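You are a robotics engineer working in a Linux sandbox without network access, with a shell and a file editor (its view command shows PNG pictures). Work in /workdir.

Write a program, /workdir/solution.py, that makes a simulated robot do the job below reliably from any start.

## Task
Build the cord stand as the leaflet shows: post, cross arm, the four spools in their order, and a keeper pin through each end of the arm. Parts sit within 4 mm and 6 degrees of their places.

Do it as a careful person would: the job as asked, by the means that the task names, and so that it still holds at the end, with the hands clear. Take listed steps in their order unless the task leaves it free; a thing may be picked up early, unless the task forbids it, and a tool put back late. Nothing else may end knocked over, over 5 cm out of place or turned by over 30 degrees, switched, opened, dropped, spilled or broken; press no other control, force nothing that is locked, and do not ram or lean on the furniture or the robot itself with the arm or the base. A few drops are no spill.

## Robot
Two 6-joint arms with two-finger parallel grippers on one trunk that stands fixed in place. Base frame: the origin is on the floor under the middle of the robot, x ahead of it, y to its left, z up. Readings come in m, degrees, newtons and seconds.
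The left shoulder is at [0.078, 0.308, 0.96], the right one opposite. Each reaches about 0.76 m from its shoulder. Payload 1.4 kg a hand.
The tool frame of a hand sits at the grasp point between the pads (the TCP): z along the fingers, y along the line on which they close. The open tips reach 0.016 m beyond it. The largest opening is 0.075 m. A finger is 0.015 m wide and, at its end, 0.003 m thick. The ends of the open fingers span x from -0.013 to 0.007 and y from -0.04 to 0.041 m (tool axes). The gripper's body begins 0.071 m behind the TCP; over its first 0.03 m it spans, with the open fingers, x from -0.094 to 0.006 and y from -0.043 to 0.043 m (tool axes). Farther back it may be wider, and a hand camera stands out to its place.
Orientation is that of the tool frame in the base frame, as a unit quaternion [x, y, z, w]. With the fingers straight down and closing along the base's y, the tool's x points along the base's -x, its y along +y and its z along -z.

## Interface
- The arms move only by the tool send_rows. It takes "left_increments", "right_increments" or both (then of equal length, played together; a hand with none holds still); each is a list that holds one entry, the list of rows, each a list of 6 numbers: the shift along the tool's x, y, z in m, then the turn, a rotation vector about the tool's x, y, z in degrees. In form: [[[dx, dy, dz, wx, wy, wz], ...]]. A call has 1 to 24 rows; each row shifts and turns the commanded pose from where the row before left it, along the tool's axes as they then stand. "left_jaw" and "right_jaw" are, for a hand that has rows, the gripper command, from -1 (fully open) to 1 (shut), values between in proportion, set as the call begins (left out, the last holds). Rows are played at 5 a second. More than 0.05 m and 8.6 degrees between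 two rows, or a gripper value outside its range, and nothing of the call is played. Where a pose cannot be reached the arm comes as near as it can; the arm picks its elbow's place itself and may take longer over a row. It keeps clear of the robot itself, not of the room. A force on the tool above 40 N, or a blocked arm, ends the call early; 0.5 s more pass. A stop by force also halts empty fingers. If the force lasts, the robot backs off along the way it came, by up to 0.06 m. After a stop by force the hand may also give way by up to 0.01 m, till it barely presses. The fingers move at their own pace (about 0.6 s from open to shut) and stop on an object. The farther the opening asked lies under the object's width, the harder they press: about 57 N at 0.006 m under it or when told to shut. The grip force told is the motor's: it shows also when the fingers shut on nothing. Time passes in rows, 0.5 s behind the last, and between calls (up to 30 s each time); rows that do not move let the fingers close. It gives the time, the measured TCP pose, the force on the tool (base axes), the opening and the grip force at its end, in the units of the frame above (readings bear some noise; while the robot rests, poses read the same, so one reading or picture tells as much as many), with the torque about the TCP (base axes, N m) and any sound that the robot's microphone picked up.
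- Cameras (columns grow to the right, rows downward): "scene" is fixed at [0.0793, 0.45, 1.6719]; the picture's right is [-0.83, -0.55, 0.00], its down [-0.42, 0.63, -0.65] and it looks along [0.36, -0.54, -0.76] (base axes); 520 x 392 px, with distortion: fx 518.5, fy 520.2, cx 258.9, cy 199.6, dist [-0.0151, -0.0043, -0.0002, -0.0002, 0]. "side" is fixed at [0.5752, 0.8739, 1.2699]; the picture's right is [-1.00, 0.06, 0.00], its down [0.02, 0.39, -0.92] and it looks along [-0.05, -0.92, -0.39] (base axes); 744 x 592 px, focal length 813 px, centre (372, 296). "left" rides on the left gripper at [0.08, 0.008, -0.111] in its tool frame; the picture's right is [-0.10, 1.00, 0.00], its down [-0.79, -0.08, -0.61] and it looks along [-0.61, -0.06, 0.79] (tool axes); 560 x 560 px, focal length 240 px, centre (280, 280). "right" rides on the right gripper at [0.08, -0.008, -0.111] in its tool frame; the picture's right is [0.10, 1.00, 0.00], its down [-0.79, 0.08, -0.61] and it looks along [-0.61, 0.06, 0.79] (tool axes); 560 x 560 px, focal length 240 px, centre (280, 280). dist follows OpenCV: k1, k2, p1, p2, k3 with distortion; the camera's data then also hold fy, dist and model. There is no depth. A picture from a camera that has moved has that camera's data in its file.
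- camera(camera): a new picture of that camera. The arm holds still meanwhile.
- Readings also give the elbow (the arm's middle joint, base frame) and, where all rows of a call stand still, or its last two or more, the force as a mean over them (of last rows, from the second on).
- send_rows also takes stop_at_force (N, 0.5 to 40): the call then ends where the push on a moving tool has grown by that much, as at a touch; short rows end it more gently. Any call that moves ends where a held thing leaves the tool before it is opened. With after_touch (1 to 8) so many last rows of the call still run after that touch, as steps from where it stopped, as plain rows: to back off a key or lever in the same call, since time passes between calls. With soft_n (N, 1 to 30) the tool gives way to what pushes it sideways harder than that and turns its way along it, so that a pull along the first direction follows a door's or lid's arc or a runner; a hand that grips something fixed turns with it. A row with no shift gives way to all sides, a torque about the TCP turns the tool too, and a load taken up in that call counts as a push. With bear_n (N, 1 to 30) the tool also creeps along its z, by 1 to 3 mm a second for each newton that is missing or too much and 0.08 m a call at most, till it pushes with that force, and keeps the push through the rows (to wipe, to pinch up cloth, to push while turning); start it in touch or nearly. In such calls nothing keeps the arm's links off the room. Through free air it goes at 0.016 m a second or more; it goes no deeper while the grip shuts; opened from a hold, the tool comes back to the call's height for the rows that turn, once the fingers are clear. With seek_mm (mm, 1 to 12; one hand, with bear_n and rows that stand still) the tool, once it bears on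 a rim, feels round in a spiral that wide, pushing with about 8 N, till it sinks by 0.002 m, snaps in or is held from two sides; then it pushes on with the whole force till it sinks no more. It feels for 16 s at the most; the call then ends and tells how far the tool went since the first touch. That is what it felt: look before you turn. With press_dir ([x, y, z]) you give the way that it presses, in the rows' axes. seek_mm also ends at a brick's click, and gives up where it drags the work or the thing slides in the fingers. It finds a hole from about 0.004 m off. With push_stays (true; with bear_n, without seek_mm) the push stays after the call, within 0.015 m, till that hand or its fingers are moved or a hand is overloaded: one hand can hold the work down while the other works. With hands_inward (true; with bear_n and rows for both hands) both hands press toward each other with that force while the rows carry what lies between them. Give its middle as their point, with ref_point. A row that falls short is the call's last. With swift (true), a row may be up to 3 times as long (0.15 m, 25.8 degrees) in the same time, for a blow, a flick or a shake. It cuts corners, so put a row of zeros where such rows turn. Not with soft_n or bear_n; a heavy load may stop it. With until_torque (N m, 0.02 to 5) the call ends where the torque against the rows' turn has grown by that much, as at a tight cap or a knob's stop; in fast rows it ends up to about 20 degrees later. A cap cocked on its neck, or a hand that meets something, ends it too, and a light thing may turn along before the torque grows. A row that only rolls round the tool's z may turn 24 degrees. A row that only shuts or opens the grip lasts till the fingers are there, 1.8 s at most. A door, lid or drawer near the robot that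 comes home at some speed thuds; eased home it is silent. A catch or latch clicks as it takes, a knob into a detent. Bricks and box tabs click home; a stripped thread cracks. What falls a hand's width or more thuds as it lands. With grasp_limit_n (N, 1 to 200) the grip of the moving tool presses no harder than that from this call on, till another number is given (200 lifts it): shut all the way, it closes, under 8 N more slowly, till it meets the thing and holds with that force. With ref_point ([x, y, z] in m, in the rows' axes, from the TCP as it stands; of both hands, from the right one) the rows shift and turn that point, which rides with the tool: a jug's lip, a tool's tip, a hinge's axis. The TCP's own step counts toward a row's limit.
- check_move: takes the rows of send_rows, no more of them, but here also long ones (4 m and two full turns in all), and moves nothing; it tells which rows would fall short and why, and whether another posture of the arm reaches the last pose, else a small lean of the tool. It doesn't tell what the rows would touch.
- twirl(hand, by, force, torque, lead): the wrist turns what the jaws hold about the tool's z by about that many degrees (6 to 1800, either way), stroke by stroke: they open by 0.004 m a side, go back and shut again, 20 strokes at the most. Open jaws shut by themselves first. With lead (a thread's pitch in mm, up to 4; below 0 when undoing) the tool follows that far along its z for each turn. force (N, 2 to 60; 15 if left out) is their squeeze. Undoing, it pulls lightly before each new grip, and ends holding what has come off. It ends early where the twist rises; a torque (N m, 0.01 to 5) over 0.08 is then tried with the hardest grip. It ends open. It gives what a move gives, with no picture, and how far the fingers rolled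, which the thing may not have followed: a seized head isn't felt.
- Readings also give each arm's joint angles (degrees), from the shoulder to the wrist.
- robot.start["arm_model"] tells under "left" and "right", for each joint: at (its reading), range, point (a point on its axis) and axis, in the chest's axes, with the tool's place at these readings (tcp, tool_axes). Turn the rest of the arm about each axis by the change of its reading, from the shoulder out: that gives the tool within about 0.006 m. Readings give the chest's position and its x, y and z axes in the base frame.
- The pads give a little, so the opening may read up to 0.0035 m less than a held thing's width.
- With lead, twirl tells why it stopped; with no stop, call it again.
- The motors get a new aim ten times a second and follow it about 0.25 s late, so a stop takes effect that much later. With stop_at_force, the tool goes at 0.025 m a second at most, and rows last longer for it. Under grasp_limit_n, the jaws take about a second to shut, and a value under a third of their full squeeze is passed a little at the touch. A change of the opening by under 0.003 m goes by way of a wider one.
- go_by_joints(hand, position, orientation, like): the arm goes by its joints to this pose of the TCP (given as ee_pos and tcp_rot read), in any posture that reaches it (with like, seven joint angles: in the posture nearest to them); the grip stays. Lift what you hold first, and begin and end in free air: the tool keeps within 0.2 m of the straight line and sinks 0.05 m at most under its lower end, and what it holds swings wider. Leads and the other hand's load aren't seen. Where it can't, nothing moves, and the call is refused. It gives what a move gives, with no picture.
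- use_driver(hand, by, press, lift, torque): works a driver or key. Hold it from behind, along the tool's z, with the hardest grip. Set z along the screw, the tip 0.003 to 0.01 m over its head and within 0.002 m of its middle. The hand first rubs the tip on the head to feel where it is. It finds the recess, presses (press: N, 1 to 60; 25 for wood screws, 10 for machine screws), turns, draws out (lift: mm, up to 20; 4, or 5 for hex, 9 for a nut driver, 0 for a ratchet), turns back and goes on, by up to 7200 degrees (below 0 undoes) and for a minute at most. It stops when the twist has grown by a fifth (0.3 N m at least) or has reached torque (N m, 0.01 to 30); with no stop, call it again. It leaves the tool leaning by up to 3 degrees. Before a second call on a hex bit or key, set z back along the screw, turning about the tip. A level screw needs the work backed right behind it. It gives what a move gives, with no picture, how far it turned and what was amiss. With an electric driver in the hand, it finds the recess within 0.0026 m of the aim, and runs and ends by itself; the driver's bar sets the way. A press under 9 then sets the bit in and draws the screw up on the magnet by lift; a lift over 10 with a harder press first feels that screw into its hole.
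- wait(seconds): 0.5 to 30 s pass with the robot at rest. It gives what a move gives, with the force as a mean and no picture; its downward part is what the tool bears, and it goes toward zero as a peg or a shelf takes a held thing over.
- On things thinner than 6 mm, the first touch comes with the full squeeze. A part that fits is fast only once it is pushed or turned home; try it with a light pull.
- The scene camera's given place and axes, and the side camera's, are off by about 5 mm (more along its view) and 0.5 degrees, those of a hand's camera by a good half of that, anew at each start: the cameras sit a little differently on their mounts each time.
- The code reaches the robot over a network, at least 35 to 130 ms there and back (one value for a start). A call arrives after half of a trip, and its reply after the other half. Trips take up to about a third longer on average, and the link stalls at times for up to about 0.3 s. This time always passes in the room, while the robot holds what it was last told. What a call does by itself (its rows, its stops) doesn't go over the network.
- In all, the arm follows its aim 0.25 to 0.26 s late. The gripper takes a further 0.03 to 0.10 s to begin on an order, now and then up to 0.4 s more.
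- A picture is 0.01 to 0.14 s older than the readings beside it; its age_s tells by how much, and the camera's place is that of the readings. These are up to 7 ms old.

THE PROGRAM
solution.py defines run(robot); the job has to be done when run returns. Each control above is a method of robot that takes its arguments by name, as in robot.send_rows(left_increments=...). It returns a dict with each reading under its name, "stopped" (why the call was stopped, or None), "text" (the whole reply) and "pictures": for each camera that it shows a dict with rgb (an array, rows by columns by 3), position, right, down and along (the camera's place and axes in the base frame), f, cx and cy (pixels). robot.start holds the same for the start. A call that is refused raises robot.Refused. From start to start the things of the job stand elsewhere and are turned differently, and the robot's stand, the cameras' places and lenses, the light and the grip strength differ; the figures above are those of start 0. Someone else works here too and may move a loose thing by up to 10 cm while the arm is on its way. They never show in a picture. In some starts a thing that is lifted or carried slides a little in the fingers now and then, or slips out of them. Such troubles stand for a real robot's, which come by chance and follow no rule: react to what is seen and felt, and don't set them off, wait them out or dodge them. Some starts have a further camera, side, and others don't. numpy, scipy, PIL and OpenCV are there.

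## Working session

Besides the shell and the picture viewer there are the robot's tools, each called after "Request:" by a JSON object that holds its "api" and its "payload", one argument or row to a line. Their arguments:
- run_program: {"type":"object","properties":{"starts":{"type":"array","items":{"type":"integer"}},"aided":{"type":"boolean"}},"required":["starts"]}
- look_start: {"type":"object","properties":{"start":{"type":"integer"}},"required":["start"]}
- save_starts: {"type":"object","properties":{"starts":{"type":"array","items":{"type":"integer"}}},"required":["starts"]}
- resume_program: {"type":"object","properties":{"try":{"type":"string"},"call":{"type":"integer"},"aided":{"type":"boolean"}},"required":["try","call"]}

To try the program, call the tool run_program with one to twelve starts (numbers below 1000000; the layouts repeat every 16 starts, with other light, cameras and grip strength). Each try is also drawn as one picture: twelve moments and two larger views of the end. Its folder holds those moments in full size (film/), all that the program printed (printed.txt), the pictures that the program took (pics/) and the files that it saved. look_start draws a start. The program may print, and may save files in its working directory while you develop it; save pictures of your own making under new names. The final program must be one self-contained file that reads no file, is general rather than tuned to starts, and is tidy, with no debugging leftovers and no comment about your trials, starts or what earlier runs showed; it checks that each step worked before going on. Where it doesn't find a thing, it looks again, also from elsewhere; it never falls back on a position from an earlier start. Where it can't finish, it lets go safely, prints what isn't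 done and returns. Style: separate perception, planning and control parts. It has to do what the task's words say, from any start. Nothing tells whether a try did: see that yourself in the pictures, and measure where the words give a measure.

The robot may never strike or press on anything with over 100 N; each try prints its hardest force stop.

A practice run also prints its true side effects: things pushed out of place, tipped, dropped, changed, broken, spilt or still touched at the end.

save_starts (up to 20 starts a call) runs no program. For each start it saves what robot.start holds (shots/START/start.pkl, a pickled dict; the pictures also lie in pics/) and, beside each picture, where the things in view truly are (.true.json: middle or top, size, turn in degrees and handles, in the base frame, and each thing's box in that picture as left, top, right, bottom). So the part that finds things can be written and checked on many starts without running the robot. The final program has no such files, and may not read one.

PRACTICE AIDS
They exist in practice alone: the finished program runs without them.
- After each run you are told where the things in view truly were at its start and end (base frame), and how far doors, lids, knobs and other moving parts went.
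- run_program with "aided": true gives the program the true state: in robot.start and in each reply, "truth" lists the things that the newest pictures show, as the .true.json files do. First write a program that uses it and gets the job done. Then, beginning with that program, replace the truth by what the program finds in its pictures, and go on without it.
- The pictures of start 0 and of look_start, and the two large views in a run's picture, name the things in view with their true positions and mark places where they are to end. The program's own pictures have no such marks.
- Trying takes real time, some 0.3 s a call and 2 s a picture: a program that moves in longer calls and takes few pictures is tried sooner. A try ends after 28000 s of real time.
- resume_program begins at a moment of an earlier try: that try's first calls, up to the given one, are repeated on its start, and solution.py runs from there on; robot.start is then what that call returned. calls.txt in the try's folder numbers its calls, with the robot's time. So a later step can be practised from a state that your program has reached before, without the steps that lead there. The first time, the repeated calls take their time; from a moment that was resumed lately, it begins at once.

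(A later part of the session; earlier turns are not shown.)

```bash
cd /workdir; cat src/f_eyes.py
```

```text
# ----------------------------------------------------------------------------
# Looking: the board, the hands' true places, and the parts
# ----------------------------------------------------------------------------

def lookup(image, pixels, outside):
    """Nearest-pixel values of an image."""
    index = np.round(np.clip(pixels, -2, 9999)).astype(int)
    within = (index >= 0).all(-1) & (index < image.shape[1::-1]).all(-1)
    return np.where(within, image[index[..., 1] * within, index[..., 0] * within], outside)


def wide(image):
    """Only those bright areas of a map that are wider than any part, or that run off its rim."""
    padded = np.pad(image, 20, constant_values=1)
    return cv2.morphologyEx(padded, cv2.MORPH_OPEN, np.ones((21, 21)))[20:-20, 20:-20]


class Evidence:
    """How much better each pixel of a view suits a part than what is known to be there."""

    def __init__(self, view, things):
        self.view = view
        self.depth, stuff = view.expect(things)
        self.usual = np.zeros(stuff.shape, np.float32)
        for known in np.unique(stuff):
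            self.usual[stuff == known] = colour_odds(view.tones[stuff == known], known)
        self.plain = cv2.morphologyEx(stuff.astype(np.uint8), cv2.MORPH_GRADIENT, np.ones((3, 3))) == 0
        self.floor = (stuff != TABLE) | (self.usual > np.maximum(colour_odds(view.tones, STEEL), 0))
        self._gains = {}

    def gain(self, stuff):
        if stuff not in self._gains:
            odds = colour_odds(self.view.tones, stuff) - self.usual
            self._gains[stuff] = (np.tanh(odds / 3) * self.plain).astype(np.float32)
        return self._gains[stuff]

    def visible(self, points):
        """Pixels of world points, their distances, and which of them nothing known hides."""
        pixels, depth = self.view.project(points)
        distance = norm(points - self.view.eye.world()[:3, 3])
        return pixels, distance, (depth > 0.03) & (lookup(self.depth, pixels, 0) > distance - 4 * MM)

    def vote(self, shape, T):
        """For each pose of a shape: the gain over its visible skin, and that skin's size in pixels."""
        points = apply(T, shape.skin)
        pixels, distance, seen = self.visible(points)
        normals = shape.skin_normals @ np.swapaxes(T[..., :3, :3], -1, -2)
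        facing = ((self.view.eye.world()[:3, 3] - points) * normals).sum(-1) / distance
        area = seen * np.maximum(facing, 0) * shape.skin_area * (self.view.f / distance) ** 2
        gains = np.zeros(area.shape)
        for stuff in np.unique(shape.skin_stuff):
            some = shape.skin_stuff == stuff
            gains[..., some] = lookup(self.gain(stuff), pixels[..., some, :], 0)
        return (gains * area).sum(-1), area.sum(-1)


class Finder:
    """Searches a set of views for parts whose place is not known."""

    def __init__(self, world, views, *doubted):
        self.world, self.views = world, views
        self.evidence = [Evidence(view, world.things(*doubted)) for view in views]
        self.off_table = wide(1 - self._from_above(0, lambda e: e.floor)[0]) > 0.55

    def leaflet(self):
        """A solid that covers the leaflet: the wide thing behind the board, leaning away."""
        cells = self.world.cells[::2, ::2]
        behind = self.off_table & (cells[..., 0] > BOARD_HALF[0] * MM) & (np.abs(cells[..., 1]) < 0.42)
        _, labels, stats, _ = cv2.connectedComponentsWithStats(behind.astype(np.uint8))
        if len(stats) < 2 or stats[1:, cv2.CC_STAT_AREA].max() < 100:
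            return None
        patch = cells[labels == 1 + stats[1:, cv2.CC_STAT_AREA].argmax()]
        base = at_height(cv2.convexHull(patch.astype(np.float32))[:, 0], -BOARD_THICK * MM)
        shape = Shape(10)
        shape.solids.append(Solid(np.vstack([base, base + (0.2, 0, 0), base + (0.12, 0, 0.24)]), ANY))
        return Node(np.eye(4), self.world.board, shape.done())

    def _from_above(self, height, image_of):
        """An image of every view, laid on the map at a height and averaged; and the number of views."""
        world = self.world
        level = np.minimum(world.heights, 0)[::2, ::2, None] + height
        points = apply(world.board.T, np.dstack([world.cells[::2, ::2], level]))
        total, count = np.zeros(level.shape[:2], np.float32), np.zeros(level.shape[:2], np.float32)
        for evidence in self.evidence:
            pixels, distance, seen = evidence.visible(points)
            weight = seen * np.minimum(evidence.view.f / distance / 600, 1)
            total += weight * lookup(image_of(evidence), pixels, 0)
            count += weight
        return total / (count + 0.2), points

    def _candidates(self, rest, near):
        """Places and headings (x, y, yaw) at which the map shows the patch of a part lying so."""
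        cell = 2 * self.world.CELL
        gain, points = self._from_above(rest.height, lambda e: np.max([e.gain(s) for s in rest.stuffs], 0))
        gain = np.where(self.off_table, -0.5, gain - 2 * wide(np.maximum(cv2.dilate(gain, np.ones((3, 3))), 0)))
        reach = int(rest.length / cell / 2) + 2
        offsets = np.dstack(np.mgrid[-reach:reach + 1, -reach:reach + 1]) * cell
        yaws = np.arange(0, 180, 3 if rest.length > 2 * rest.width else 180) * DEG
        responses = []
        for yaw in yaws:
            along = np.abs(offsets @ spin(2, yaw)[:2, :2])
            kernel = np.clip((np.array([rest.length, rest.width]) / 2 - along) / cell + 0.5, 0, 1).prod(2)
            responses.append(cv2.filter2D(gain.astype(np.float32), -1, kernel / kernel.sum()))
        best, heading = np.max(responses, 0), yaws[np.argmax(responses, 0)]
        if near is not None:
            best[norm(points[..., :2] - near[0][:2]) > near[1]] = -1
        found = []
        while len(found) < 3 and best.max() > 0.08:
            at = np.unravel_index(best.argmax(), best.shape)
            found.append((*points[at][:2], heading[at] + np.arctan2(*self.world.board.T[1::-1, 0])))
            best[norm(points[..., :2] - points[at][:2]) < max(0.02, rest.length / 3)] = -1
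        return found

    def merit(self, shape, T):
        """The mean gain over the shape's skin; a pose that shows little of it counts for less."""
        votes = [evidence.vote(shape, T) for evidence in self.evidence]
        return sum(gain / np.sqrt(area + 20) for gain, area in votes)

    def _settle(self, part, rest, x, y, yaw):
        """The resting pose near a candidate that best explains the colours."""
        def poses(v):
            R = spin(2, v[:, 2]) @ spin(1, v[:, 3]) @ spin(0, v[:, 4])
            return self.world.set_down(pose(R, at_height(v[:, :2], 0)) @ rest.T, part.shape)

        def score(v):
            return self.merit(part.shape, poses(v)) - 0.15 * ((v[:, 3:] / rest.sway) ** 2).sum(1)

        long = rest.length > 2 * rest.width
        yaws = yaw + np.arange(0, 360, 180 if long else 15) * DEG
        first = np.array([(x, y, a, 0, 0) for a in yaws])
        sigmas = np.r_[5 * MM, 5 * MM, (2 if long else 20) * DEG, rest.sway]
        best, merit = climb(score, first[score(first).argmax()], np.diag(sigmas ** 2), 5, 80)
        return merit, poses(best[None])[0]

    def _best_pose(self, part, near):
        """The pose of a part that suits the views best, with its covariance; or None."""
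        world = self.world
        guesses = [self._settle(part, rest, *at) for rest in part.kind.rests for at in self._candidates(rest, near)]
        guesses = [T for _, T in sorted(guesses, key=lambda guess: -guess[0])[:4]]
        guesses += world.sockets(part) if near is None else [part.T]
        others, results = world.things(part), []
        for T in guesses:
            trial = Node(T, None, part.shape, loose_doubt(part.kind, T, 2.5, 5))
            sets, (cov,) = fit(self.views, [trial], others + [trial], [trial], 4)
            share, length = support(sets, trial)
            gain, area = np.sum([evidence.vote(part.shape, trial.T) for evidence in self.evidence], 0)
            room = min(thing.shape.distance(apply(inv(thing.world()) @ trial.T, part.shape.probes)).min()
                       for thing in others if thing is not world.board)
            if share > 0.58 and length > 40 and gain > 0.1 * area and room > -4 * MM:
                results.append((share + 0.5 * gain / area, trial.T, cov))
        return max(results, key=lambda result: result[0])[1:] if results else None

    def find(self, part, near=None):
        """Look for one part, anywhere or within near = (point, radius). True if it was found."""
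        best = self._best_pose(part, near)
        if best is not None:
            (part.T, part.cov), part.parent, part.state, part.seat = best, None, "loose", None
            self.evidence = [Evidence(view, self.world.things()) for view in self.views]
        return best is not None

    def foot(self):
        """Where on the board the foot stands, if it is not where it was."""
        foot = self.world.foot

        def poses(v):
            return foot.T @ pose(spin(2, v[:, 2]), at_height(v[:, :2], 0))

        cov = np.diag(np.array([0.05, 0.05, 12 * DEG]) ** 2)
        best, _ = climb(lambda v: self.merit(foot.shape, foot.parent.T @ poses(v)), np.zeros(3), cov, 8, 150)
        return poses(best[None])[0]


FITS = 0.5


def in_axes_of(T, cov):
    """A covariance given in the outer frame's axes, as seen in the axes of T."""
    R = block_diag(T[:3, :3], T[:3, :3])
    return R.T @ cov @ R


def about_centre(kind, cov):
    """A part's covariance from that of its middle; a round part's spin is not estimated."""
    if kind.round:
        cov = cov.copy()
        cov[5, :], cov[:, 5], cov[5, 5] = 0, 0, (0.05 * DEG) ** 2
    to_centre = adjoint(pose(p=kind.shape.centre))
    return to_centre @ cov @ to_centre.T


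def loose_doubt(kind, T, mm, degrees):
    """Covariance for a part that lies at about T: its height is known better than its place."""
    return about_centre(kind, in_axes_of(T, spread(mm, mm, mm / 2.5, degrees / 1.5, degrees / 1.5, degrees)))


def grip_doubt(kind, T, mm, degrees):
    """Covariance for a part at about T in the tool frame: it slides and turns between the pads."""
    to_part = adjoint(inv(T))
    cov = to_part @ spread(mm, mm / 5, mm, degrees / 4, degrees, degrees / 4) @ to_part.T
    return about_centre(kind, cov) if kind.round else cov


def refit(views, part, scene, mean, doubts, restarts):
    """Measure a part that is expected at mean, doubting that more and more until it fits every view.

    Returns the share of its outline that shows, or None if too little of it is in view.
    The part is left as it was unless the share is at least FITS.
    """
    last, cov = part.T, part.cov
    near = about_centre(part.kind, spread(0.8, 0.8, 0.8, 1.5, 1.5, 1.5))
    others = np.random.default_rng(4).multivariate_normal(np.zeros(6), doubts[1], restarts, method="eigh")
    trials = [(doubts[0], (last, near))] + [(doubt, None) for doubt in doubts[1:]]
    trials += [(doubts[-1], (nudge(mean, x * (1 + 2 * k / restarts)), near)) for k, x in enumerate(others)]
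    results = []
    for doubt, head_start in trials:
        part.T, part.cov = mean, doubt
        sets, (after,) = fit(views, [part], scene, [part], 4, head_start)
        share, length = support(sets, part)
        x = gap(mean, part.T)
        price = 0.05 * bool(results) + 0.02 * np.sqrt(x @ np.linalg.solve(doubts[1], x))
        results.append((share - price - (length < 40), share, length, part.T, after))
        if all(found >= 0.72 * total - 4 for found, total in map(Edges.tally, sets)):
            break
    _, share, length, T, after = max(results, key=lambda result: result[0])
    part.T, part.cov = (T, after) if share >= FITS and length >= 40 else (last, cov)
    return share if length >= (40 if share >= FITS else 70) else None


class Eyes:
    """Takes pictures and keeps the world and the bodies true to them."""

    def __init__(self, robot, world, bodies):
        self.robot, self.world, self.bodies = robot, world, bodies
        self.fixed = {}
        for name in ("scene", "side"):
            picture = robot.start["pictures"].get(name)
            if picture is not None:
                axes = np.column_stack([picture["right"], picture["down"], picture["along"]])
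                self.fixed[name] = Node(pose(Rotation.from_matrix(axes).as_matrix(), picture["position"]),
                                        cov=spread(8, 8, 14, 0.7, 0.7, 0.7))

    def _take(self, name):
        picture = self.robot.camera(camera=name)["pictures"][name]
        own = self.bodies.get(name)
        pieces = [piece for body in self.bodies.values() if body is not own for piece in body.pieces()]
        if own is None:
            return View(picture, self.fixed[name], pieces)
        return View(picture, own.eye, pieces + own.fingers + [own.palm])

    def _blueness(self, view):
        """+1 where a view shows the board, -1 where it doesn't, 0 where the robot is in the way."""
        free = cv2.erode((view.expect([])[1] == ANY).astype(np.uint8), np.ones((9, 9)))
        blue = np.tanh(6 * (view.tones[..., 2] - view.tones[..., 1] - 0.18))
        return cv2.GaussianBlur(blue * free, (0, 0), 2)

    def _board_pattern(self):
        """Points on and around the board, in its frame, with +1 for those that are blue."""
        world = self.world
        points = np.dstack([world.cells, world.heights])[::5, ::5].reshape(-1, 3)
        signs = np.where(world.stuffs[::5, ::5].ravel() == BOARD, 1.0, -1.0)
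        near = (np.abs(points[:, :2]) < (np.array(BOARD_HALF) + 45) * MM).all(1)
        return points[near], signs[near]

    def find_board(self, with_hands):
        """Place the board, and with it the world. Returns the fixed cameras' views, or None."""
        views = [self._take(name) for name in list(self.fixed) + list(self.bodies) * with_hands]
        maps = [self._blueness(view) for view in views]
        points, signs = self._board_pattern()

        def poses(v):
            return pose(spin(2, v[:, 3]), v[:, :3])

        def score(v):
            placed = apply(poses(v), points)
            agree = sum(lookup(image, view.project(placed)[0], 0) @ signs for view, image in zip(views, maps))
            return agree - 8 * ((v[:, 2] - 0.75) / 0.015) ** 2

        cov = np.diag(np.array([0.08, 0.12, 0.01, 6 * DEG]) ** 2)
        best, agreement = climb(score, np.array([0.47, 0, 0.75, 0]), cov, 9)
        if agreement < 0.25 * len(points):
            return None
        self.world.board.T = poses(best[None])[0]
        return [view for view in views[:len(self.fixed)] if self._register(view, view.eye, True) is not None]

    def _align(self, view, node):
        """Bring a camera whose place is known only roughly near enough for the edges to be found."""
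        points, signs = self._board_pattern()
        points = apply(self.world.board.T, points)
        first, eye_in_node = node.T, inv(node.world()) @ view.eye.world()
        depth = view.project(points)[1]
        weights = signs * np.clip(view.f / np.maximum(depth, 0.1) / 600, 0, 1.5) * (depth > 0.05)
        image, precision = self._blueness(view), np.linalg.inv(node.cov)

        def score(x):
            local = apply(inv(nudge(first, x) @ eye_in_node), points)
            pixels = view.centre + view.f * local[..., :2] / np.maximum(local[..., 2:], 1e-3)
            return lookup(image, pixels, 0) @ weights - 2 * ((x @ precision) * x).sum(1)

        return nudge(first, climb(score, np.zeros(6), 1.5 * node.cov, 8)[0])

    def _register(self, view, node, rough):
        """Fit a camera's node to the board and the foot. Returns its covariance then, or None."""
        world = self.world
        landmarks = [world.board, world.foot]
        first, cov, foot, tones = node.T, node.cov, world.foot.T, view.tones
        searches = [(1, 0.6), (9, 0.6)]
        for wider, need in searches if rough else [(0, 0.6), *searches, (0, 0.35)]:
            node.cov = cov * max(wider, 1)
            view.tones = tones.copy()
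            node.T = guess = self._align(view, node) if wider else first
            view.balance(view.expect(world.things())[1])
            node.T = first
            sets, (after, foot_after) = fit([view], landmarks, world.things(), [node, world.foot], 5,
                                            (guess, spread(5, 5, 5, 1, 1, 1)) if wider else None)
            share, length = support(sets, *landmarks)
            board_share, board_length = support(sets, world.board)
            if share > need or (board_share > 0.75 and board_length > 300) or (length < 100 and not wider):
                world.foot.cov = foot_after + spread(0.1, 0.1, 0.001, 0.001, 0.001, 0.05)
                self._follow_foot(view, *support(sets, world.foot))
                information = np.linalg.inv(after) - np.linalg.inv(node.cov) + np.linalg.inv(cov)
                node.cov = after + spread(0.1, 0.1, 0.1, 0.01, 0.01, 0.01)
                return np.linalg.inv(information)
            node.T, node.cov, world.foot.T = first, cov, foot
        return None

    def _follow_foot(self, view, share, length):
        """If the foot doesn't show where it stood, look for where it has gone."""
        world, foot = self.world, self.world.foot
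        if share > 0.5 or length < 300:
            return
        last, cov = foot.T, foot.cov
        for search in (False, True):
            foot.T = last
            foot.T = Finder(world, [view], foot).foot() if search else last
            foot.cov = spread(5, 5, 0.05, 0.02, 0.02, 3)
            sets, (after,) = fit([view], [foot], world.things(), [foot], 6)
            note("FOOT", share, length, support(sets, foot), gap(last, foot.T) / POSE_UNITS)
            if support(sets, foot)[0] > 0.75:
                foot.cov = after + spread(1, 1, 0.001, 0.001, 0.001, 0.5)
                world.chart()
                return
        foot.T, foot.cov = last, cov

    def _fit_mount(self, view, body):
        """The fingers' outline tells how the camera sits on the hand."""
        sets, (cov,) = fit([view], body.fingers, [], [body.eye], 4)
        if support(sets, *body.fingers)[0] > 0.75:
            body.mount, body.mount_cov = body.eye.T, cov + spread(0.2, 0.2, 0.2, 0.02, 0.02, 0.02)
            body.mount_pictures += 1
        body.eye.T = body.mount

    def look(self, name):
        """A new picture with its camera placed by what it shows, or None if it can't be placed."""
        view = self._take(name)
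        body = self.bodies.get(name)
        if body is None:
            return None if self._register(view, view.eye, False) is None else view
        if body.mount_pictures < 3 and body.held is None and body.opening > 0.07:
            self._fit_mount(view, body)
        tool, predicted, before = body.tool, body.tool.T, body.tool.cov
        after = self._register(view, tool, np.trace(before[3:, 3:]) > (1.2 * DEG) ** 2)
        if after is None:
            return None
        body.model.absorb(body.H, before, after, gap(predicted, tool.T))
        body.q = body.model.ik(tool.T)
        return view

    def measure(self, views, part):
        """Measure a part whose pose is about known. Returns the share of it that shows, or None."""
        kind, T, scene = part.kind, part.T, self.world.things()
        if part.state == "built":
            doubts = [about_centre(kind, wider * part.seat.play) for wider in (1, 1, 12)]
            return refit(views, part, scene, part.seat.T, doubts, 4)
        if part.state == "held":
            doubts = [part.cov + grip_doubt(kind, T, *by) for by in ((0.3, 0.7), (2.5, 5), (6, 12))]
            return refit(views, part, scene, T, doubts, 10)
        doubts = [part.cov + loose_doubt(kind, T, *by) for by in ((0.8, 1.5), (3, 6), (7, 12))]
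        return refit(views, part, scene, T, doubts, 0)

    def review(self, view):
        """Measure the loose parts that show well in a view; those that have gone are lost.

        From afar, a part that shows where it was is left as it was.
        """
        for part in self.world.with_state("loose"):
            pixels, depth = view.project(apply(part.T, part.shape.corners))
            if 0.03 < depth.min() < 0.42 and view.inside(pixels).mean() > 0.6:
                before, centre = (part.T, part.cov), part.centre()
                share = self.measure([view], part)
                if share is not None and share < 0.72:
                    found = Finder(self.world, [view], part).find(part, (part.centre(), 0.04))
                    part.state = "loose" if found or share >= FITS else "lost"
                if depth.min() > 0.22 and norm(part.centre() - centre) < 3 * MM:
                    part.T, part.cov = before

    def find_in_seat(self, views, part):
        """Look for a part all along its way into its seat. True if it is there."""
        seat, results = part.seat, []
        doubt = about_centre(part.kind, seat.play + spread(0.5, 0.5, 2.5, 1, 1, 1))
        for out in np.arange(0, seat.depth - 3 * MM, 6 * MM):
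            trial = Node(seat.T @ shift(z=out), seat.base, part.shape, doubt)
            sets, (cov,) = fit(views, [trial], self.world.things(part) + [trial], [trial], 4)
            share, length = support(sets, trial)
            results.append((share * (length > 30), trial.T, cov))
            if results[-1][0] > 0.85:
                break
        share, T, cov = max(results, key=lambda result: result[0])
        note("   in seat", share, len(results), gap(seat.T, T) / POSE_UNITS)
        if share > 0.55:
            part.T, part.cov, part.parent, part.state = T, cov, seat.base, "built"
        return share > 0.55
```

```bash
cd /workdir; sed -n 1,330p src/g_plan.py
```

```text
# ============================================================================
# PLANNING
# ============================================================================

class Seat:
    """Where a part belongs on the thing that carries it. It goes in along the seat's -z.

    Measures in mm: tip is how far the part's leading point lies before its frame, depth how far
    that point goes in, let_go how far out the part is left to drop home, slack how exactly it has
    to meet the mouth, and lift how much too high it is best brought. force (N) pushes it home.
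    play is the covariance of its pose once it is in.
    """

    def __init__(self, name, parts, base, T, tip, depth, slack, play, force=0, let_go=0, lift=0):
        self.name, self.parts, self.base, self.T, self.play, self.force = name, parts, base, T, play, force
        self.tip, self.depth, self.slack = -tip * MM * EZ, depth * MM, slack * MM
        self.let_go, self.lift = let_go * MM, lift * MM

    def goal(self, out=0.0, square=False):
        """The part's pose in the world while it is still so far out; square: with the base's play taken out."""
        base = self.base.world()
        if square and isinstance(self.base, Part):
            base = pose(self.base.seat.goal(square=True)[:3, :3], base[:3, 3])
        return base @ self.T @ shift(z=out)

    def tenant(self):
        """The part that is built in here, if any."""
        return next((part for part in self.parts if part.state == "built" and part.seat is self), None)

    def filled(self):
        """Whether a part sits in here, and all the way."""
        return self.tenant() is not None and gap(self.T, self.tenant().T)[2] < 2.2 * MM


def spool_seat(world, spool, end, rank):
    """The end is +1 for the robot's left; the rank counts the spools between this one and the hub."""
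    middle = HUB_HALF + SPOOL_HALF * (1 + 2 * rank)
    T = shift(end * middle * MM, 0, ROD_HEIGHT * MM) @ turn(1, 90 * end)
    return Seat(spool.name, [spool], world.arm, T, SPOOL_HALF, ROD_END + SPOOL_HALF - middle, 1.2,
                spread(1, 1, 1.5, 1.5, 1.5, 1), force=1, lift=0.8)


def pin_seat(world, side):
    T = shift(SIDES[side] * PIN_HOLE * MM, 0, (ROD_HEIGHT + ROD_RADIUS + HEAD_HALF) * MM)
    return Seat(side + " keeper pin", world.pins, world.arm, T, PIN_TIP, PIN_TIP - HEAD_HALF, 0.6,
                spread(0.7, 0.7, 1.5, 2, 2, 1), let_go=12)


def leaflet_seats(world):
    """The seats in the order in which the leaflet fills them."""
    red, black, blue, green = world.spools
    return [Seat("post", [world.post], world.foot, shift(z=PLATE_TOP * MM), 0, FOOT_TOP - PLATE_TOP, 0.8,
                 spread(0.3, 0.3, 0.5, 0.7, 0.7, 0.8), force=6),
            Seat("cross arm", [world.arm], world.post, shift(z=POST_SHOULDER * MM) @ turn(2, 90), 0,
                 POST_TOP - POST_SHOULDER, 1.0, spread(1, 1, 0.7, 1, 1.3, 2), force=6),
            spool_seat(world, red, -1, 0), spool_seat(world, black, 1, 0),
            spool_seat(world, blue, -1, 1), spool_seat(world, green, 1, 1),
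            pin_seat(world, "right"), pin_seat(world, "left")]


def levelled(kind, T):
    """A round part's pose, spun so that its y is level."""
    return T @ pose(spin(2, np.arctan2(T[2, 1], T[2, 0]))) if kind.round and abs(T[2, 2]) < 0.9 else T


def nearest_twin(kind, T, like):
    """The pose that looks the same as T and is turned least from like."""
    twins = T @ kind.twins
    T = twins[np.einsum("kij,ij->k", twins[:, :3, :3], like[:3, :3]).argmax()]
    return T @ pose(spin(2, gap(T, like)[5])) if kind.round else T


# ----------------------------------------------------------------------------
# Grips
# ----------------------------------------------------------------------------

def finger_probes(opening):
    return np.vstack([FINGER_SHAPES[k].probes + k * opening / 2 * EY for k in (1, -1)])


HAND_PROBES = np.vstack([PALM.probes, CAMERA.probes])
HAND_CORNERS = np.vstack([PALM.corners, CAMERA.corners])


class Grips:
    """Poses of the tool in a part's frame, with their widths and costs. Some serve only to carry."""

    def __init__(self, kind):
        rows = [(frame @ turn(1, 180 + tilt) @ pose(p=-np.array(pad) * MM), width * MM, cost, fits)
                for frame, tilt, pad, width, cost, fits in getattr(self, "_" + kind.name)()]
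        rows = [row for row in rows if self._clear(kind.shape, *row[:2])]
        self.T, self.width, self.cost, self.fits = (np.array(column) for column in zip(*rows))

    def with_one_more(self, T, width):
        more = copy.copy(self)
        more.T, more.width = np.vstack([self.T, T[None]]), np.append(self.width, width)
        more.cost, more.fits = np.append(self.cost, 0), np.append(self.fits, True)
        return more

    @staticmethod
    def _clear(shape, T, width):
        return (shape.distance(apply(T, finger_probes(width + 6 * MM))).min() > 0.5 * MM
                and shape.distance(apply(T, HAND_PROBES)).min() > 10 * MM)

    @staticmethod
    def _post():
        for height, tilt in itertools.product((72, 90), range(-120, 121, 15)):
            yield shift(z=height * MM), tilt, (-2, 0, 0), 2 * POST_HALF, abs(tilt) / 150, True

    @staticmethod
    def _arm():
        for roll, tilt in itertools.product((0, 90, 180, 270), range(-45, 46, 15)):
            width = HUB_TOP if roll % 180 else 2 * HUB_HALF
            yield shift(z=20 * MM) @ turn(0, roll), tilt, (-2, 0, 2), width, abs(tilt) / 150, roll == 0
        for x, roll, tilt in itertools.product((-36, 36), range(0, 360, 15), (-30, -15, 0, 15, 30)):
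            frame = shift(x * MM, 0, ROD_HEIGHT * MM) @ turn(0, roll)
            yield frame, tilt, (-1, 0, 5), 2 * ROD_RADIUS, 1.5, True

    @staticmethod
    def _spool():
        """By the cord, at the edge of reach with the fingertips; or, only to carry it, by both end faces."""
        for tilt in range(0, 180, 10):
            yield np.eye(4), tilt, (-3.5, 0, 2), 2 * CORD_RADIUS, abs(tilt - 90) / 120, True
        for tilt, (short, cost) in itertools.product(range(45, 136, 15), ((9, 2), (15.5, 6))):
            yield np.eye(4), tilt, (0, 0, short), 2 * CORD_RADIUS, cost + abs(tilt - 90) / 120, short < 10
        for x, short, cost in ((-2, -4, 0.5), (-2, 14, 1.5), (0, 24, 3)):
            yield turn(0, 90), 0, (x, 0, short), 2 * SPOOL_HALF, cost, False

    @staticmethod
    def _pin():
        """By the head, or by the shaft. If the pin lies, the pads reach only a little past its axis."""
        tip, _, half_width, _ = FINGER[-1]
        for tilt in range(0, 360, 10):
            yield np.eye(4), tilt, (0, 0, 6), 2 * HEAD_RADIUS, 0.0, True
            along, across = np.cos(tilt * DEG), np.sin(tilt * DEG)
            for up, past, cost in ((0, 5, 0.2), (3, 5, 0.5), (-20, 4, 2.5)) if abs(across) > 0.6 else ():
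                end = np.array([(half_width * abs(along) - past) * np.sign(across), 0,
                                up - 1.3 * half_width * abs(across) * along])
                width = 2 * (HEAD_RADIUS if up >= 0 else SHAFT_RADIUS)
                yield pose(p=end * MM), tilt, (0, 0, tip), width, cost + along ** 2, up >= 0


# ----------------------------------------------------------------------------
# Room to move
# ----------------------------------------------------------------------------

TRUNK = Node(np.eye(4), None, block_shape((-200, 163, 420, 780, 918)))
WIDEST = 0.075
FLOOR_EASE = 4.5


def clearances(points, obstacles, floor_ease=1.0, limit=0.025):
    """For each list of points, the least distance to the obstacles."""
    flat = points.reshape(-1, 3)
    each = [thing.shape.distance(apply(inv(thing.world()), flat), limit, floor_ease) for thing in obstacles]
    return np.min(each, 0).reshape(points.shape[:-1]).min(-1)


def clearance(points, obstacles, floor_ease=1.0):
    return clearances(points, obstacles, floor_ease).min()


class Space:
    """The room that some obstacles leave to one arm; ease is added to the clearances."""

    def __init__(self, body, obstacles, ease=0.0):
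        self.body, self.model, self.obstacles, self.ease = body, body.model, obstacles, ease

    def joints(self, poses):
        """The joint angles for tool poses, or None if one of them is out of reach."""
        q = self.model.ik(poses)
        return q if self.model.margin(q).min() > 2.5 * DEG else None

    def arm_room(self, q):
        """For each posture, the least clearance of the links, the palm and the camera, whose shapes are rough."""
        _, fore, wrist, tool = self.model.frames(q)
        points = np.concatenate([apply(fore, LINKS[1].probes), apply(wrist, LINKS[2].probes),
                                 apply(tool, HAND_PROBES)], -2)
        return clearances(points, self.obstacles) - 8 * MM + 2 * self.ease

    def finger_room(self, poses, opening):
        """Least clearance of the fingers, which may come nearer to a floor than to other things."""
        return clearance(apply(poses, finger_probes(opening)), self.obstacles, FLOOR_EASE) + self.ease

    def room(self, q):
        """For each posture, the least clearance of the whole arm and of what it holds."""
        points, held = finger_probes(self.body.opening), self.body.held
        if held is not None:
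            points = np.vstack([points, apply(held.T, held.shape.probes)])
        return np.minimum(self.arm_room(q), clearances(apply(self.model.fk(q), points), self.obstacles))

    def raised(self, q, height):
        """A posture so much higher, drawn back toward the shoulder if need be."""
        T = self.model.fk(q)
        inward = unit((self.body.chain.base - T[:3, 3]) * (1, 1, 0))
        for back in (0, 0.3, 0.7, 1.2):
            higher = self.joints(moved(T, height * (EZ + back * inward)))
            if higher is not None:
                return higher
        return q


class PathSearch:
    """Free paths from an arm's present posture to a goal. Near both ends, less room will do."""

    LEVERS = np.array([0.35, 0.45, 0.35, 0.25, 0.18, 0.1])

    def __init__(self, space, goal):
        self.space, self.model, self.ends = space, space.model, np.array([space.body.q, goal])
        self.places, self.rooms = self.model.fk(self.ends)[:, :3, 3], space.room(self.ends)
        self.margin, self.widening = min(self.model.margin(self.ends[0]) - 0.1 * DEG, 0), 0.12

    def _between(self, a, b):
        """Postures on the way from a to b, about 15 mm apart for the hand."""
        x = gap(*self.model.fk(np.array([a, b])))
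        count = int(max((norm(x[:3]) + 0.12 * norm(x[3:])) / 0.015, np.abs(b - a).max() / (4 * DEG))) + 2
        return np.linspace(a, b, count)

    def _advance(self, a, b):
        """The posture b if the way there from a is free, else one well before the obstacle."""
        path = self._between(a, b)
        for k in range(1, len(path), 6):
            some = path[k:k + 6]
            away = norm(self.model.fk(some)[:, None, :3, 3] - self.places)
            need = np.minimum((self.rooms - 2 * MM + self.widening * away).min(1), 12 * MM)
            barred = (self.model.margin(some) < self.margin) | (self.space.room(some) < need)
            if barred.any():
                return path[max(k + barred.argmax() - 2, 0)]
        return b

    def _free(self, a, b):
        return self._advance(a, b) is b

    def _through(self, stops):
        return np.vstack([self._between(a, b)[1:] for a, b in zip(stops, stops[1:])])

    def overhead(self):
        """Postures that lead up, across and down, no higher than need be; None if that doesn't work."""
        rises = [[(height, top) for height in (0, 0.04, 0.09, 0.15, 0.22)
                  if self._free(end, top := self.space.raised(end, height))] for end in self.ends]
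        for (_, first), (_, last) in sorted(itertools.product(*rises), key=lambda pair: pair[0][0] + pair[1][0]):
            if self._free(first, last):
                return self._through([self.ends[0], first, last, self.ends[1]])
        return None

    def _grow(self, tree, aim):
        """Extend a tree, a list of branches, toward a posture; returns the branch that gets nearest."""
        branch = min(tree, key=lambda branch: norm((branch[-1] - aim) * self.LEVERS))
        reached = self._advance(branch[-1], aim)
        if norm(reached - branch[-1]) > 0:
            tree.append(branch := branch + [reached])
        return branch

    def roundabout(self):
        """Postures found by growing random trees from both ends until they meet; None if they don't."""
        random, trees, self.widening = np.random.default_rng(2), [[[end]] for end in self.ends], 0.06
        for k in range(600):
            own, other = trees[k % 2], trees[1 - k % 2]
            step = random.normal(0, random.choice((0.015, 0.04, 0.08)), 6) / self.LEVERS
            branch = self._grow(own, own[random.integers(len(own))][-1] + step)
            meeting = self._grow(other, branch[-1])
            if meeting[-1] is branch[-1]:
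                rest = (branch + meeting[-2::-1])[::-1 if k % 2 else 1]
                stops = [rest.pop(0)]
                while rest:
                    skip = next((n for n in range(len(rest) - 1, 0, -1) if self._free(stops[-1], rest[n])), 0)
                    stops, rest = stops + [rest[skip]], rest[skip + 1:]
                return self._through(stops)
        return None


def strain(margin):
    """The cost of working near a joint's limit."""
    return np.where(margin > 3 * DEG, np.maximum(1 - margin / (20 * DEG), 0) ** 2 * 2, np.inf)


def crowding(room, least, plenty, price=3):
    """The cost of a small clearance."""
    return np.inf if room < least else price * max((plenty - room) / (plenty - least), 0) ** 2


class Visit:
    """How the open hand gets to and from a tool pose: the way it backs off, and its opening."""

    def __init__(self, tool, away, opening, cost):
        self.tool, self.away, self.opening, self.cost = tool, away, opening, cost


class Leg:
    """One carry of a part by one hand, to a resting place or to its seat."""

    def __init__(self, body, width, take, give, source, target, final, cost):
        self.body, self.width, self.take, self.give = body, width, take, give
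        self.source, self.target, self.final, self.cost = source, target, final, cost


STAND_OFF, LIFT, HOVER, GRAZE = 0.055, 0.045, 0.012, 0.3 * MM


def visit_part(space, tool, width, part):
    """The best way for the open hand to and from a part (a node) that it grips at this pose."""
    best = Visit(tool, ORIGIN, width, np.inf)
    for up in (0, 0.5, 2):
        away = unit(up * EZ - tool[:3, 2]) * STAND_OFF
        poses = moved(tool, np.linspace(0, 1, 8)[:, None] * away)
        q = space.joints(poses)
        if q is None or best.cost < 0.1 * up:
            continue
        room = Space(space.body, space.obstacles + [part], space.ease).arm_room(q[::2]).min()
        cost = crowding(room, 0, 12 * MM) + 0.1 * up
        for spare, price in ((20 * MM, 0), (13 * MM, 0.3), (8 * MM, 1.0), (5 * MM, 2.0)):
            if cost + price < best.cost:
                total = cost + price + crowding(space.finger_room(poses, width + spare), GRAZE, 6 * MM, 6)
                if total < best.cost:
                    best = Visit(tool, away, width + spare, total)
    return best


def visit_rest(space, tool, width, part):
    """Taking a part from where it lies, or putting it there."""
    poses = moved(tool, np.linspace(0, LIFT, 5)[:, None] * EZ)
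    q = space.joints(poses)
    if q is None or space.finger_room(poses, width) < GRAZE or space.arm_room(q[::2]).min() < 0:
        return Visit(tool, ORIGIN, width, np.inf)
    return visit_part(space, tool, width, part)


def visit_seat(space, tool, width, part, seat):
```

```bash
cd /workdir; sed -n 331,620p src/g_plan.py; cat src/h_arm.py
```

```text
    """Putting a part into its seat."""
    poses = moved(tool, np.linspace(seat.let_go, seat.depth + HOVER, 12)[:, None] * seat.goal()[:3, 2])
    q = space.joints(poses)
    cost = np.inf if q is None else crowding(space.finger_room(poses, width), 1 * MM, 4 * MM)
    if cost < np.inf:
        cost += crowding(space.arm_room(q).min(), 2 * MM, 15 * MM) + strain(space.model.margin(q).min())
    if cost == np.inf:
        return Visit(tool, ORIGIN, width, np.inf)
    visit = visit_part(space, poses[0], width, part)
    visit.cost += cost
    return visit


class WaySearch:
    """The cheapest way of a part to its seat, over places, hands and grips.

    Place 0 is where the part lies, place 1 its seat, and the rest are places to put it down
    between two legs. Costs are guessed for all choices and worked out only along the best way.
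    now are the obstacles at present, later those when the part's turn has come.
    """

    STOP_COST = 3.0

    def __init__(self, planner, part, seat, now, later):
        self.planner, self.part, self.seat = planner, part, seat
        self.obstacles = (now, later, now + [thing for thing in later if thing not in now])
        self.bodies, self.grips = list(planner.bodies.values()), planner.grips[part.kind.name]
        self.places, self.visits, self.ease = [levelled(part.kind, part.world()), seat.goal()], {}, 0.0
        for hand, body in enumerate(self.bodies):
            if body.held is part:
                self.visits[0, hand, len(self.grips.T), 0] = Visit(body.tool.T, ORIGIN, body.opening, 0.0)
                self.grips, self.ease = self.grips.with_one_more(inv(part.T), body.opening + 1 * MM), 1.5 * MM
        into_seat = self._guess(seat.goal(seat.let_go), later)
        into_seat[:, ~self.grips.fits] = np.inf
        self.costs = np.stack([self._guess(self.places[0], now) + (np.inf if self.visits else 0), into_seat])
        for key in self.visits:
            self.costs[key] = 0

    def _guess(self, place, obstacles):
        """For each hand, grip and twin: the cost by reach and by room at the gripping pose alone."""
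        tools = place @ self.part.kind.twins @ self.grips.T[:, None]
        costs = np.full((len(self.bodies),) + tools.shape[:2], np.inf)
        some = tools[..., 2, 2] < 0.35
        for hand, body in enumerate(self.bodies):
            costs[hand][some] = strain(body.model.margin(body.model.ik(tools[some])))
            costs[hand] += self.planner.wariness(body, tools)
        for width in np.unique(self.grips.width):
            some = (costs.min(0) < np.inf) & (self.grips.width == width)[:, None]
            if some.any():
                fingers = np.vstack([FINGER_SHAPES[k].corners + k * (width / 2 + 2.5 * MM) * EY for k in (1, -1)])
                tight = clearances(apply(tools[some], fingers), obstacles, FLOOR_EASE, 5 * MM) < GRAZE - self.ease
                tight |= clearances(apply(tools[some], HAND_CORNERS), obstacles, 1.0, 10 * MM) < 8 * MM - 2 * self.ease
                costs[:, some] += np.where(tight, np.inf, 0)
        return costs

    def _add_resting_places(self):
        places = self.planner.resting_places(self.part, self.obstacles[2])
        floors = self.planner.world.furniture()
        self.costs = np.stack(list(self.costs) + [self._guess(T, floors) for T in places])
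        self.places += places

    def _work_out(self, place, hand, grip, twin):
        node = Node(self.places[place] @ self.part.kind.twins[twin], None, self.part.shape)
        space = Space(self.bodies[hand], self.obstacles[min(place, 2)], self.ease)
        arguments = space, node.T @ self.grips.T[grip], self.grips.width[grip], node
        visit = visit_seat(*arguments, self.seat) if place == 1 else visit_rest(*arguments)
        self.visits[place, hand, grip, twin] = visit
        self.costs[place, hand, grip, twin] += visit.cost
        return visit.cost

    def cost_to_take(self):
        """The least cost of taking the part from where it lies, whatever is to follow."""
        while True:
            costs = self.costs[0] + self.grips.cost[:, None]
            key = (0, *np.unravel_index(costs.argmin(), costs.shape))
            if key in self.visits or costs.min() == np.inf:
                return costs.min()
            self._work_out(*key)

    def _cheapest(self, stops):
        """The cost of the best way by present costs, and its visits as (place, hand, grip, twin)."""
        least = self.costs.min(3).reshape(len(self.places), -1)
        carry = np.tile(self.grips.cost, len(self.bodies))
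        ahead, choices = least[1] + carry, []
        for _ in range(stops):
            onward = least[2:] + ahead
            through = least[2:] + onward.min(1, keepdims=True)
            choices.append((through.argmin(0), onward.argmin(1)))
            ahead = through.min(0) + carry + self.STOP_COST
        holds, route = [(least[0] + ahead).argmin()], [0]
        for where, onward in reversed(choices):
            route.append(2 + where[holds[-1]])
            holds.append(onward[route[-1] - 2])
        route.append(1)
        keys = [(place, *divmod(hold, len(self.grips.cost))) for k, hold in enumerate(holds) for place in route[k:k + 2]]
        return (least[0] + ahead).min(), [(*key, self.costs[key].argmin()) for key in keys]

    def first_leg(self, stops=(0, 1, 2)):
        """The first leg of the best way with one of these numbers of stops, or None."""
        best, bound = None, np.inf
        for count in stops:
            if bound <= self.STOP_COST * count + 0.5 or self.costs[:2].min((1, 2, 3)).max() == np.inf:
                break
            if count and len(self.places) == 2:
                self._add_resting_places()
            for _ in range(1500 if len(self.places) > 2 or not count else 0):
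                total, keys = self._cheapest(count)
                fresh = sorted((key for key in keys if key not in self.visits), key=lambda key: key[0] > 1)
                if total >= bound:
                    break
                if not fresh:
                    best, bound = self._leg(*keys[:2], total), total
                    break
                for key in fresh:
                    if self._work_out(*key) > 0.5:
                        break
        return best

    def _leg(self, take, give, cost):
        twins = self.part.kind.twins
        place, hand, grip, twin = give
        return Leg(self.bodies[hand], self.grips.width[grip], self.visits[take], self.visits[give],
                   self.places[0] @ twins[take[3]], self.places[place] @ twins[twin], place == 1, cost)


class Planner:
    """Chooses hands, grips, resting places and viewpoints."""

    def __init__(self, world, bodies):
        self.world, self.bodies, self.seats = world, bodies, leaflet_seats(world)
        self.grips = {part.kind.name: Grips(part.kind) for part in world.parts[:3] + world.pins[:1]}
        self.setbacks = {body: [] for body in bodies.values()}

    @contextlib.contextmanager
    def trying(self, body, visit):
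        """If something goes wrong within this, the visit and those like it cost more from then on."""
        try:
            yield
        except Trouble as trouble:
            self.setbacks[body] += [visit.tool] * (not isinstance(trouble, Changed))
            raise

    def wariness(self, body, tools):
        """The cost of tool poses for being like those at which something went wrong."""
        return sum(2.5 * np.exp(-(norm(tools[..., 3] - T[:, 3]) / 0.03) ** 2
                                - ((tools - T)[..., :3] ** 2).sum((-1, -2)) / 2 / (25 * DEG) ** 2)
                   for T in self.setbacks[body])

    def obstacles(self, *but):
        """What stands on and around the table."""
        things = [thing for thing in self.world.things(*but) if thing not in self.world.with_state("held")]
        return things + [TRUNK, self.world.wall] + [self.world.leaflet] * (self.world.leaflet is not None)

    def space(self, body):
        """The room that is there just now, with the other arm where it stands."""
        other = self.other(body)
        return Space(body, self.obstacles() + other.berth(other.q) + [other.held] * (other.held is not None))

    def path(self, body, goal):
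        """Postures that lead an arm to a goal, clear of everything; None if there is no way."""
        if np.isnan(goal).any():
            return None
        search = PathSearch(self.space(body), goal)
        path = search.overhead()
        note("   roundabout") if path is None else None
        return search.roundabout() if path is None else path

    def parking(self, body):
        """The tool's pose for an arm that is out of the way, beside the board."""
        sign, wall = SIDES[body.side], self.world.board.T[1, 3] - BOARD_TO_WALL * MM
        return shift(0.28, max(0.49 * sign, wall + 0.17), 1.0) @ turn(2, 15 * sign) @ turn(1, 180)

    def other(self, body):
        return next(b for b in self.bodies.values() if b is not body)

    @contextlib.contextmanager
    def _foreseeing(self, seat):
        """Within this, the stand is built up to a seat. Gives the obstacles as they are at present."""
        saved = [(part, part.T, part.parent, part.state) for part in self.world.parts]
        present = {thing: thing for thing in self.obstacles()}
        for earlier in self.seats[:self.seats.index(seat)]:
            part = earlier.parts[0]
            if len(earlier.parts) == 1 and part.state == "loose":
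                present[part] = Node(part.T, None, part.shape)
                part.T, part.parent, part.state = earlier.T, earlier.base, "built"
        try:
            yield present
        finally:
            for part, *before in saved:
                part.T, part.parent, part.state = before

    def way(self, part, seat, stops=(0, 1, 2)):
        """The next leg for a part whose turn it is, or None."""
        obstacles = self.obstacles(part)
        return WaySearch(self, part, seat, obstacles, obstacles).first_leg(stops)

    def seat_for(self, part):
        return next(seat for seat in self.seats if part in seat.parts and seat.tenant() is None)

    def way_aside(self, part):
        """A leg to a resting place for a part whose turn is yet to come, or None."""
        seat = self.seat_for(part)
        with self._foreseeing(seat) as present:
            now = [node for thing, node in present.items() if thing is not part]
            return WaySearch(self, part, seat, now, self.obstacles(part)).first_leg((1, 2))

    def best_moved_before(self, part, seat):
        """Whether a part is hard to take in its turn, and easier before this seat is filled than ever after."""
        own, costs = self.seat_for(part), []
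        for stage in reversed(self.seats[self.seats.index(seat):self.seats.index(own) + 1]):
            with self._foreseeing(stage):
                costs.append(WaySearch(self, part, own, *[self.obstacles(part)] * 2).cost_to_take())
            if costs[0] < 3.2:
                return False
        note("   ease", part.name, np.array(costs))
        return costs[-1] < min(costs[0] - 1.5, min(costs[:-1], default=0) - 0.2)

    def resting_places(self, part, obstacles):
        """Free, level places on the board and the poses in which the part can be left there."""
        world, random, places = self.world, np.random.default_rng(3), []
        others = [thing for thing in obstacles if thing not in (world.table, world.board)]
        choices = list(itertools.product((-0.09, -0.03, 0.03, 0.085), np.arange(-0.30, 0.31, 0.04),
                                         part.kind.rests[:part.kind.steady], range(0, 360, 30)))
        random.shuffle(choices)
        for x, y, rest, yaw in sorted(choices, key=lambda c: abs(c[1]) * random.uniform()):
            T = world.board.T @ shift(x, y) @ turn(2, yaw) @ rest.T
            points = apply(T, part.shape.probes)
            wider = points + 8 * MM * unit(points - points.mean(0))
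            if np.abs(world.ground(wider) - world.board.T[2, 3]).max() < 1 * MM:
                T = world.set_down(T, part.shape)
                if clearance(apply(T, part.shape.probes), others) > 24 * MM:
                    places.append(T)
            if len(places) == 60:
                break
        return places

    def viewpoint(self, body, points, distance, dislike, keep_off=(), limit=np.inf):
        """A posture from which the hand's camera sees some points, and its cost; (None, inf) if there is none.

        dislike gives the costs of lines of sight, which have to stay under the limit. keep_off are
        further obstacles, which hide nothing.
        """
        aim = unit(body.mount[:3, :3] @ (0, -0.33, 1))
        tools = pose(spin(2, np.arange(0, 360, 15)[:, None, None] * DEG)
                     @ spin(1, np.arange(102, 226, 12)[:, None] * DEG)
                     @ spin(2, np.arange(-90, 91, 30) * DEG)).reshape(-1, 4, 4)
        sights = tools[:, :3, :3] @ aim
        eyes = np.mean(points, 0) - distance * sights
        q = body.model.ik(moved(tools, eyes - apply(tools, body.mount[:3, 3])))
        costs = strain(body.model.margin(q)) + dislike(sights) + 0.15 * np.nan_to_num(norm(q - body.q))
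        screens = self.obstacles() + self.other(body).pieces()
        space = Space(body, self.space(body).obstacles + list(keep_off))
        no_path = []
        for k in np.argsort(costs)[:400]:
            if costs[k] >= limit or len(no_path) > 2:
                break
            to = points - eyes[k]
            if (all(norm(q[k] - tried) > 0.7 for tried in no_path)
                    and (cast(screens, eyes[k], unit(to))[0] > norm(to) - 0.012).all()
                    and space.room(q[k]) > 10 * MM):
                if PathSearch(self.space(body), q[k]).overhead() is not None:
                    return q[k], costs[k]
                no_path.append(q[k])
        return None, np.inf

    def watchpoint(self, body, holder, postures, points, axis):
        """Where a free hand can watch an insertion across the sight of the holder, who takes these postures.

        The plain board or table should lie behind what is watched.
        """
        own = unit(np.cross(axis, points[0] - holder.eye.world()[:3, 3]))
        swept = [piece for q in postures for piece in holder.berth(q)]
        board = self.world.board.T

        def dislike(sights):
            behind = points[0] + sights * (points[0, 2] - board[2, 3]) / np.maximum(-sights[:, 2:], 0.01)
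            beyond = np.abs(apply(inv(board), behind)[:, :2]) - np.array(BOARD_HALF) * MM
            return (5 * (1 - norm(np.cross(own, np.cross(axis, sights)))) + 2 * (sights[:, 2] + 0.55) ** 2
                    + np.clip(beyond.max(1) / 0.08, 0, 1.2))

        best, least = None, np.inf
        for distance, price in ((0.21, 0), (0.26, 0.5), (0.33, 1.2)):
            if least > price + 0.5:
                q, cost = self.viewpoint(body, points, distance, dislike, swept, least - price)
                best, least = (best, least) if q is None else (q, cost + price)
        note("   watch cost", least)
        return best


# ============================================================================
# CONTROL
# ============================================================================

class Arm:
    """Drives one arm. Its joints are soft and stick, so the command leads them by their friction."""

    # Per joint: a constant, and a part that grows with the torque of the arm's weight.
    FRICTION = np.array([[0.44, 0.30, 0.57, 0.53, 0.65, 0.59], [0, 0.15, 0.08, 0.46, 0.25, 0]]) * DEG
    DROOP = np.array([[0, 0.04, -0.15, -0.07, 0.02, 0], [0, -0.05, 0, -0.26, -0.67, -0.45]]) * DEG
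    STIFFNESS = np.array([80.0, 80, 80, 10, 10, 10])
    STILL = np.array([0.04, 0.04, 0.05, 0.09, 0.11, 0.2]) * DEG
    FAST, SLOW = 0.030, 0.008

    def __init__(self, robot, body, bodies):
        self.robot, self.body, self.bodies = robot, body, bodies
        self.learned, self.command = np.zeros((2, 6)), None

    def _lead(self, q):
        """How far the command has to lead each joint when that turns backward, and forward."""
        torque = self.body.chain.weight_torque(q)
        friction = self.FRICTION[0] + self.FRICTION[1] * np.abs(torque)
        return self.DROOP[0] + self.DROOP[1] * torque + np.outer([-1, 1], friction) + self.learned

    def _read(self, reply):
        for body in self.bodies.values():
            body.read(reply)

    def _anchor(self):
        """Rows count from the commanded pose, so set that to a known one where the arm stands."""
        T = self.body.chain.fk(self.body.motors + self._lead(self.body.q).mean(0))
        try:
            self._read(self.robot.go_by_joints(hand=self.body.side, position=T[:3, 3].tolist(),
                                               orientation=Rotation.from_matrix(T[:3, :3]).as_quat().tolist()))
        except self.robot.Refused:
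            pass
        self.command = T

    def _send(self, poses, **options):
        """Command these poses one after another; Trouble if the robot stops or falls short."""
        side, rows, last = self.body.side, [], self.command
        for T in poses:
            x = gap(last, T)
            count = int(max(norm(x[:3]) / 0.047, norm(x[3:]) / (8.2 * DEG))) + 1
            between = nudge(last, np.linspace(0, 1, count + 1)[:, None] * x)
            rows += (gap(between[:-1], between[1:]) / np.repeat([1, DEG], 3)).tolist()
            last = T
        for first in range(0, len(rows), 24):
            self.command = None
            reply = self.robot.send_rows(**{side + "_increments": [rows[first:first + 24]]}, **options)
            self._read(reply)
            if "commanded pose is now the measured one" in f"{reply['stopped']} {reply['text']}":
                raise Blocked(f"the {side} arm was blocked")
            if reply["stopped"] or "out of reach" in reply["text"]:
                raise Trouble(f"the {side} arm was stopped: {reply['stopped'] or 'out of reach'}")
        self.command = last

    def follow(self, path, pace=FAST, push=None, touching=False):
        """Go through true joint angles at a pace (m a row), slowly near both ends.

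        push is a force and the point of the tool frame at which the hand is to exert it.
        """
        body = self.body
        if self.command is None:
            self._anchor()
        path = np.vstack([body.q, path])
        if np.isnan(path).any():
            raise Trouble("a pose is out of reach")
        steps = gap(body.chain.fk(path[:-1]), body.chain.fk(path[1:]))
        length = np.r_[0, np.cumsum(np.maximum(norm(steps[:, :3]), 0.28 * norm(steps[:, 3:])) + 1e-9)]
        along = np.linspace(0, length[-1], 200)
        rows = np.cumsum(along[1] / np.minimum(pace, self.SLOW + 0.4 * np.minimum(along, along[::-1])))
        marks = np.interp(np.linspace(0, rows[-1], int(rows[-1]) + 2)[1:], rows, along)
        at, way, commands = body.q.copy(), np.zeros(6), []
        for q in np.stack([np.interp(marks, length, column) for column in path.T], 1):
            moves = np.abs(q - at) > self.STILL
            way[moves], at[moves] = np.sign(q - at)[moves], q[moves]
            aim = at - body.model.bend(body.torque(at), np.where(way == 0, body.slack, way))
            torque = -body.load_torque(at)
            if push is not None:
                torque += push[0] @ body.chain.jacobian(at, push[1])[:3]
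            lead = self._lead(at)
            middle = aim + lead.mean(0) + torque / self.STIFFNESS
            commands.append(middle + way * (lead[1] - lead[0]) / 2)
        before = body.motors
        self._send(body.chain.fk(np.array(commands + commands[-1:] * 3 + [middle])))
        if not touching and push is None:
            self._learn(aim - body.motors, way, np.abs(body.motors - before) < self.STILL)

    def _learn(self, short, way, stuck):
        """Adapt the lead to how far each joint fell short of its aim; more than friction explains needs a new anchor."""
        if np.abs(short).max() > 1.6 * DEG:
            self.learned, self.command = np.zeros((2, 6)), None
            note("ANCHOR", short / DEG)
            return
        gain = np.where(stuck, 0.8, np.where(np.abs(short) > 0.4 * DEG, 0.5, 0.2))
        change = np.array([way < 0, way > 0]) * gain * np.clip(short, -0.7 * DEG, 0.7 * DEG)
        self.learned = np.clip(0.93 * self.learned + change, -0.9 * DEG, 0.9 * DEG)

    def straight(self, T, pace=SLOW, **options):
        self.follow(self.body.model.ik(line(self.body.tool.T, T)[1:]), pace, **options)

    def reach(self, T, within, point=ORIGIN, free=ORIGIN, tries=4):
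        """Go straight to a pose and correct till a point of the tool is there. Along free, less care is taken."""
        for _ in range(tries):
            miss = apply(self.body.tool.T, point) - apply(T, point)
            miss -= 0.7 * free * (miss @ free)
            if norm(miss) < within and norm(gap(self.body.tool.T, T)[3:]) < 1.2 * DEG:
                return
            self.straight(T)

    def jaws(self, opening, force=200):
        """Open the fingers so far, or shut them for 0."""
        if self.command is None:
            self._anchor()
        jaw = float(np.clip(1 - 2 * opening / WIDEST, -1, 1))
        self._send([self.command] * 4, **{self.body.side + "_jaw": jaw}, grasp_limit_n=force)
```

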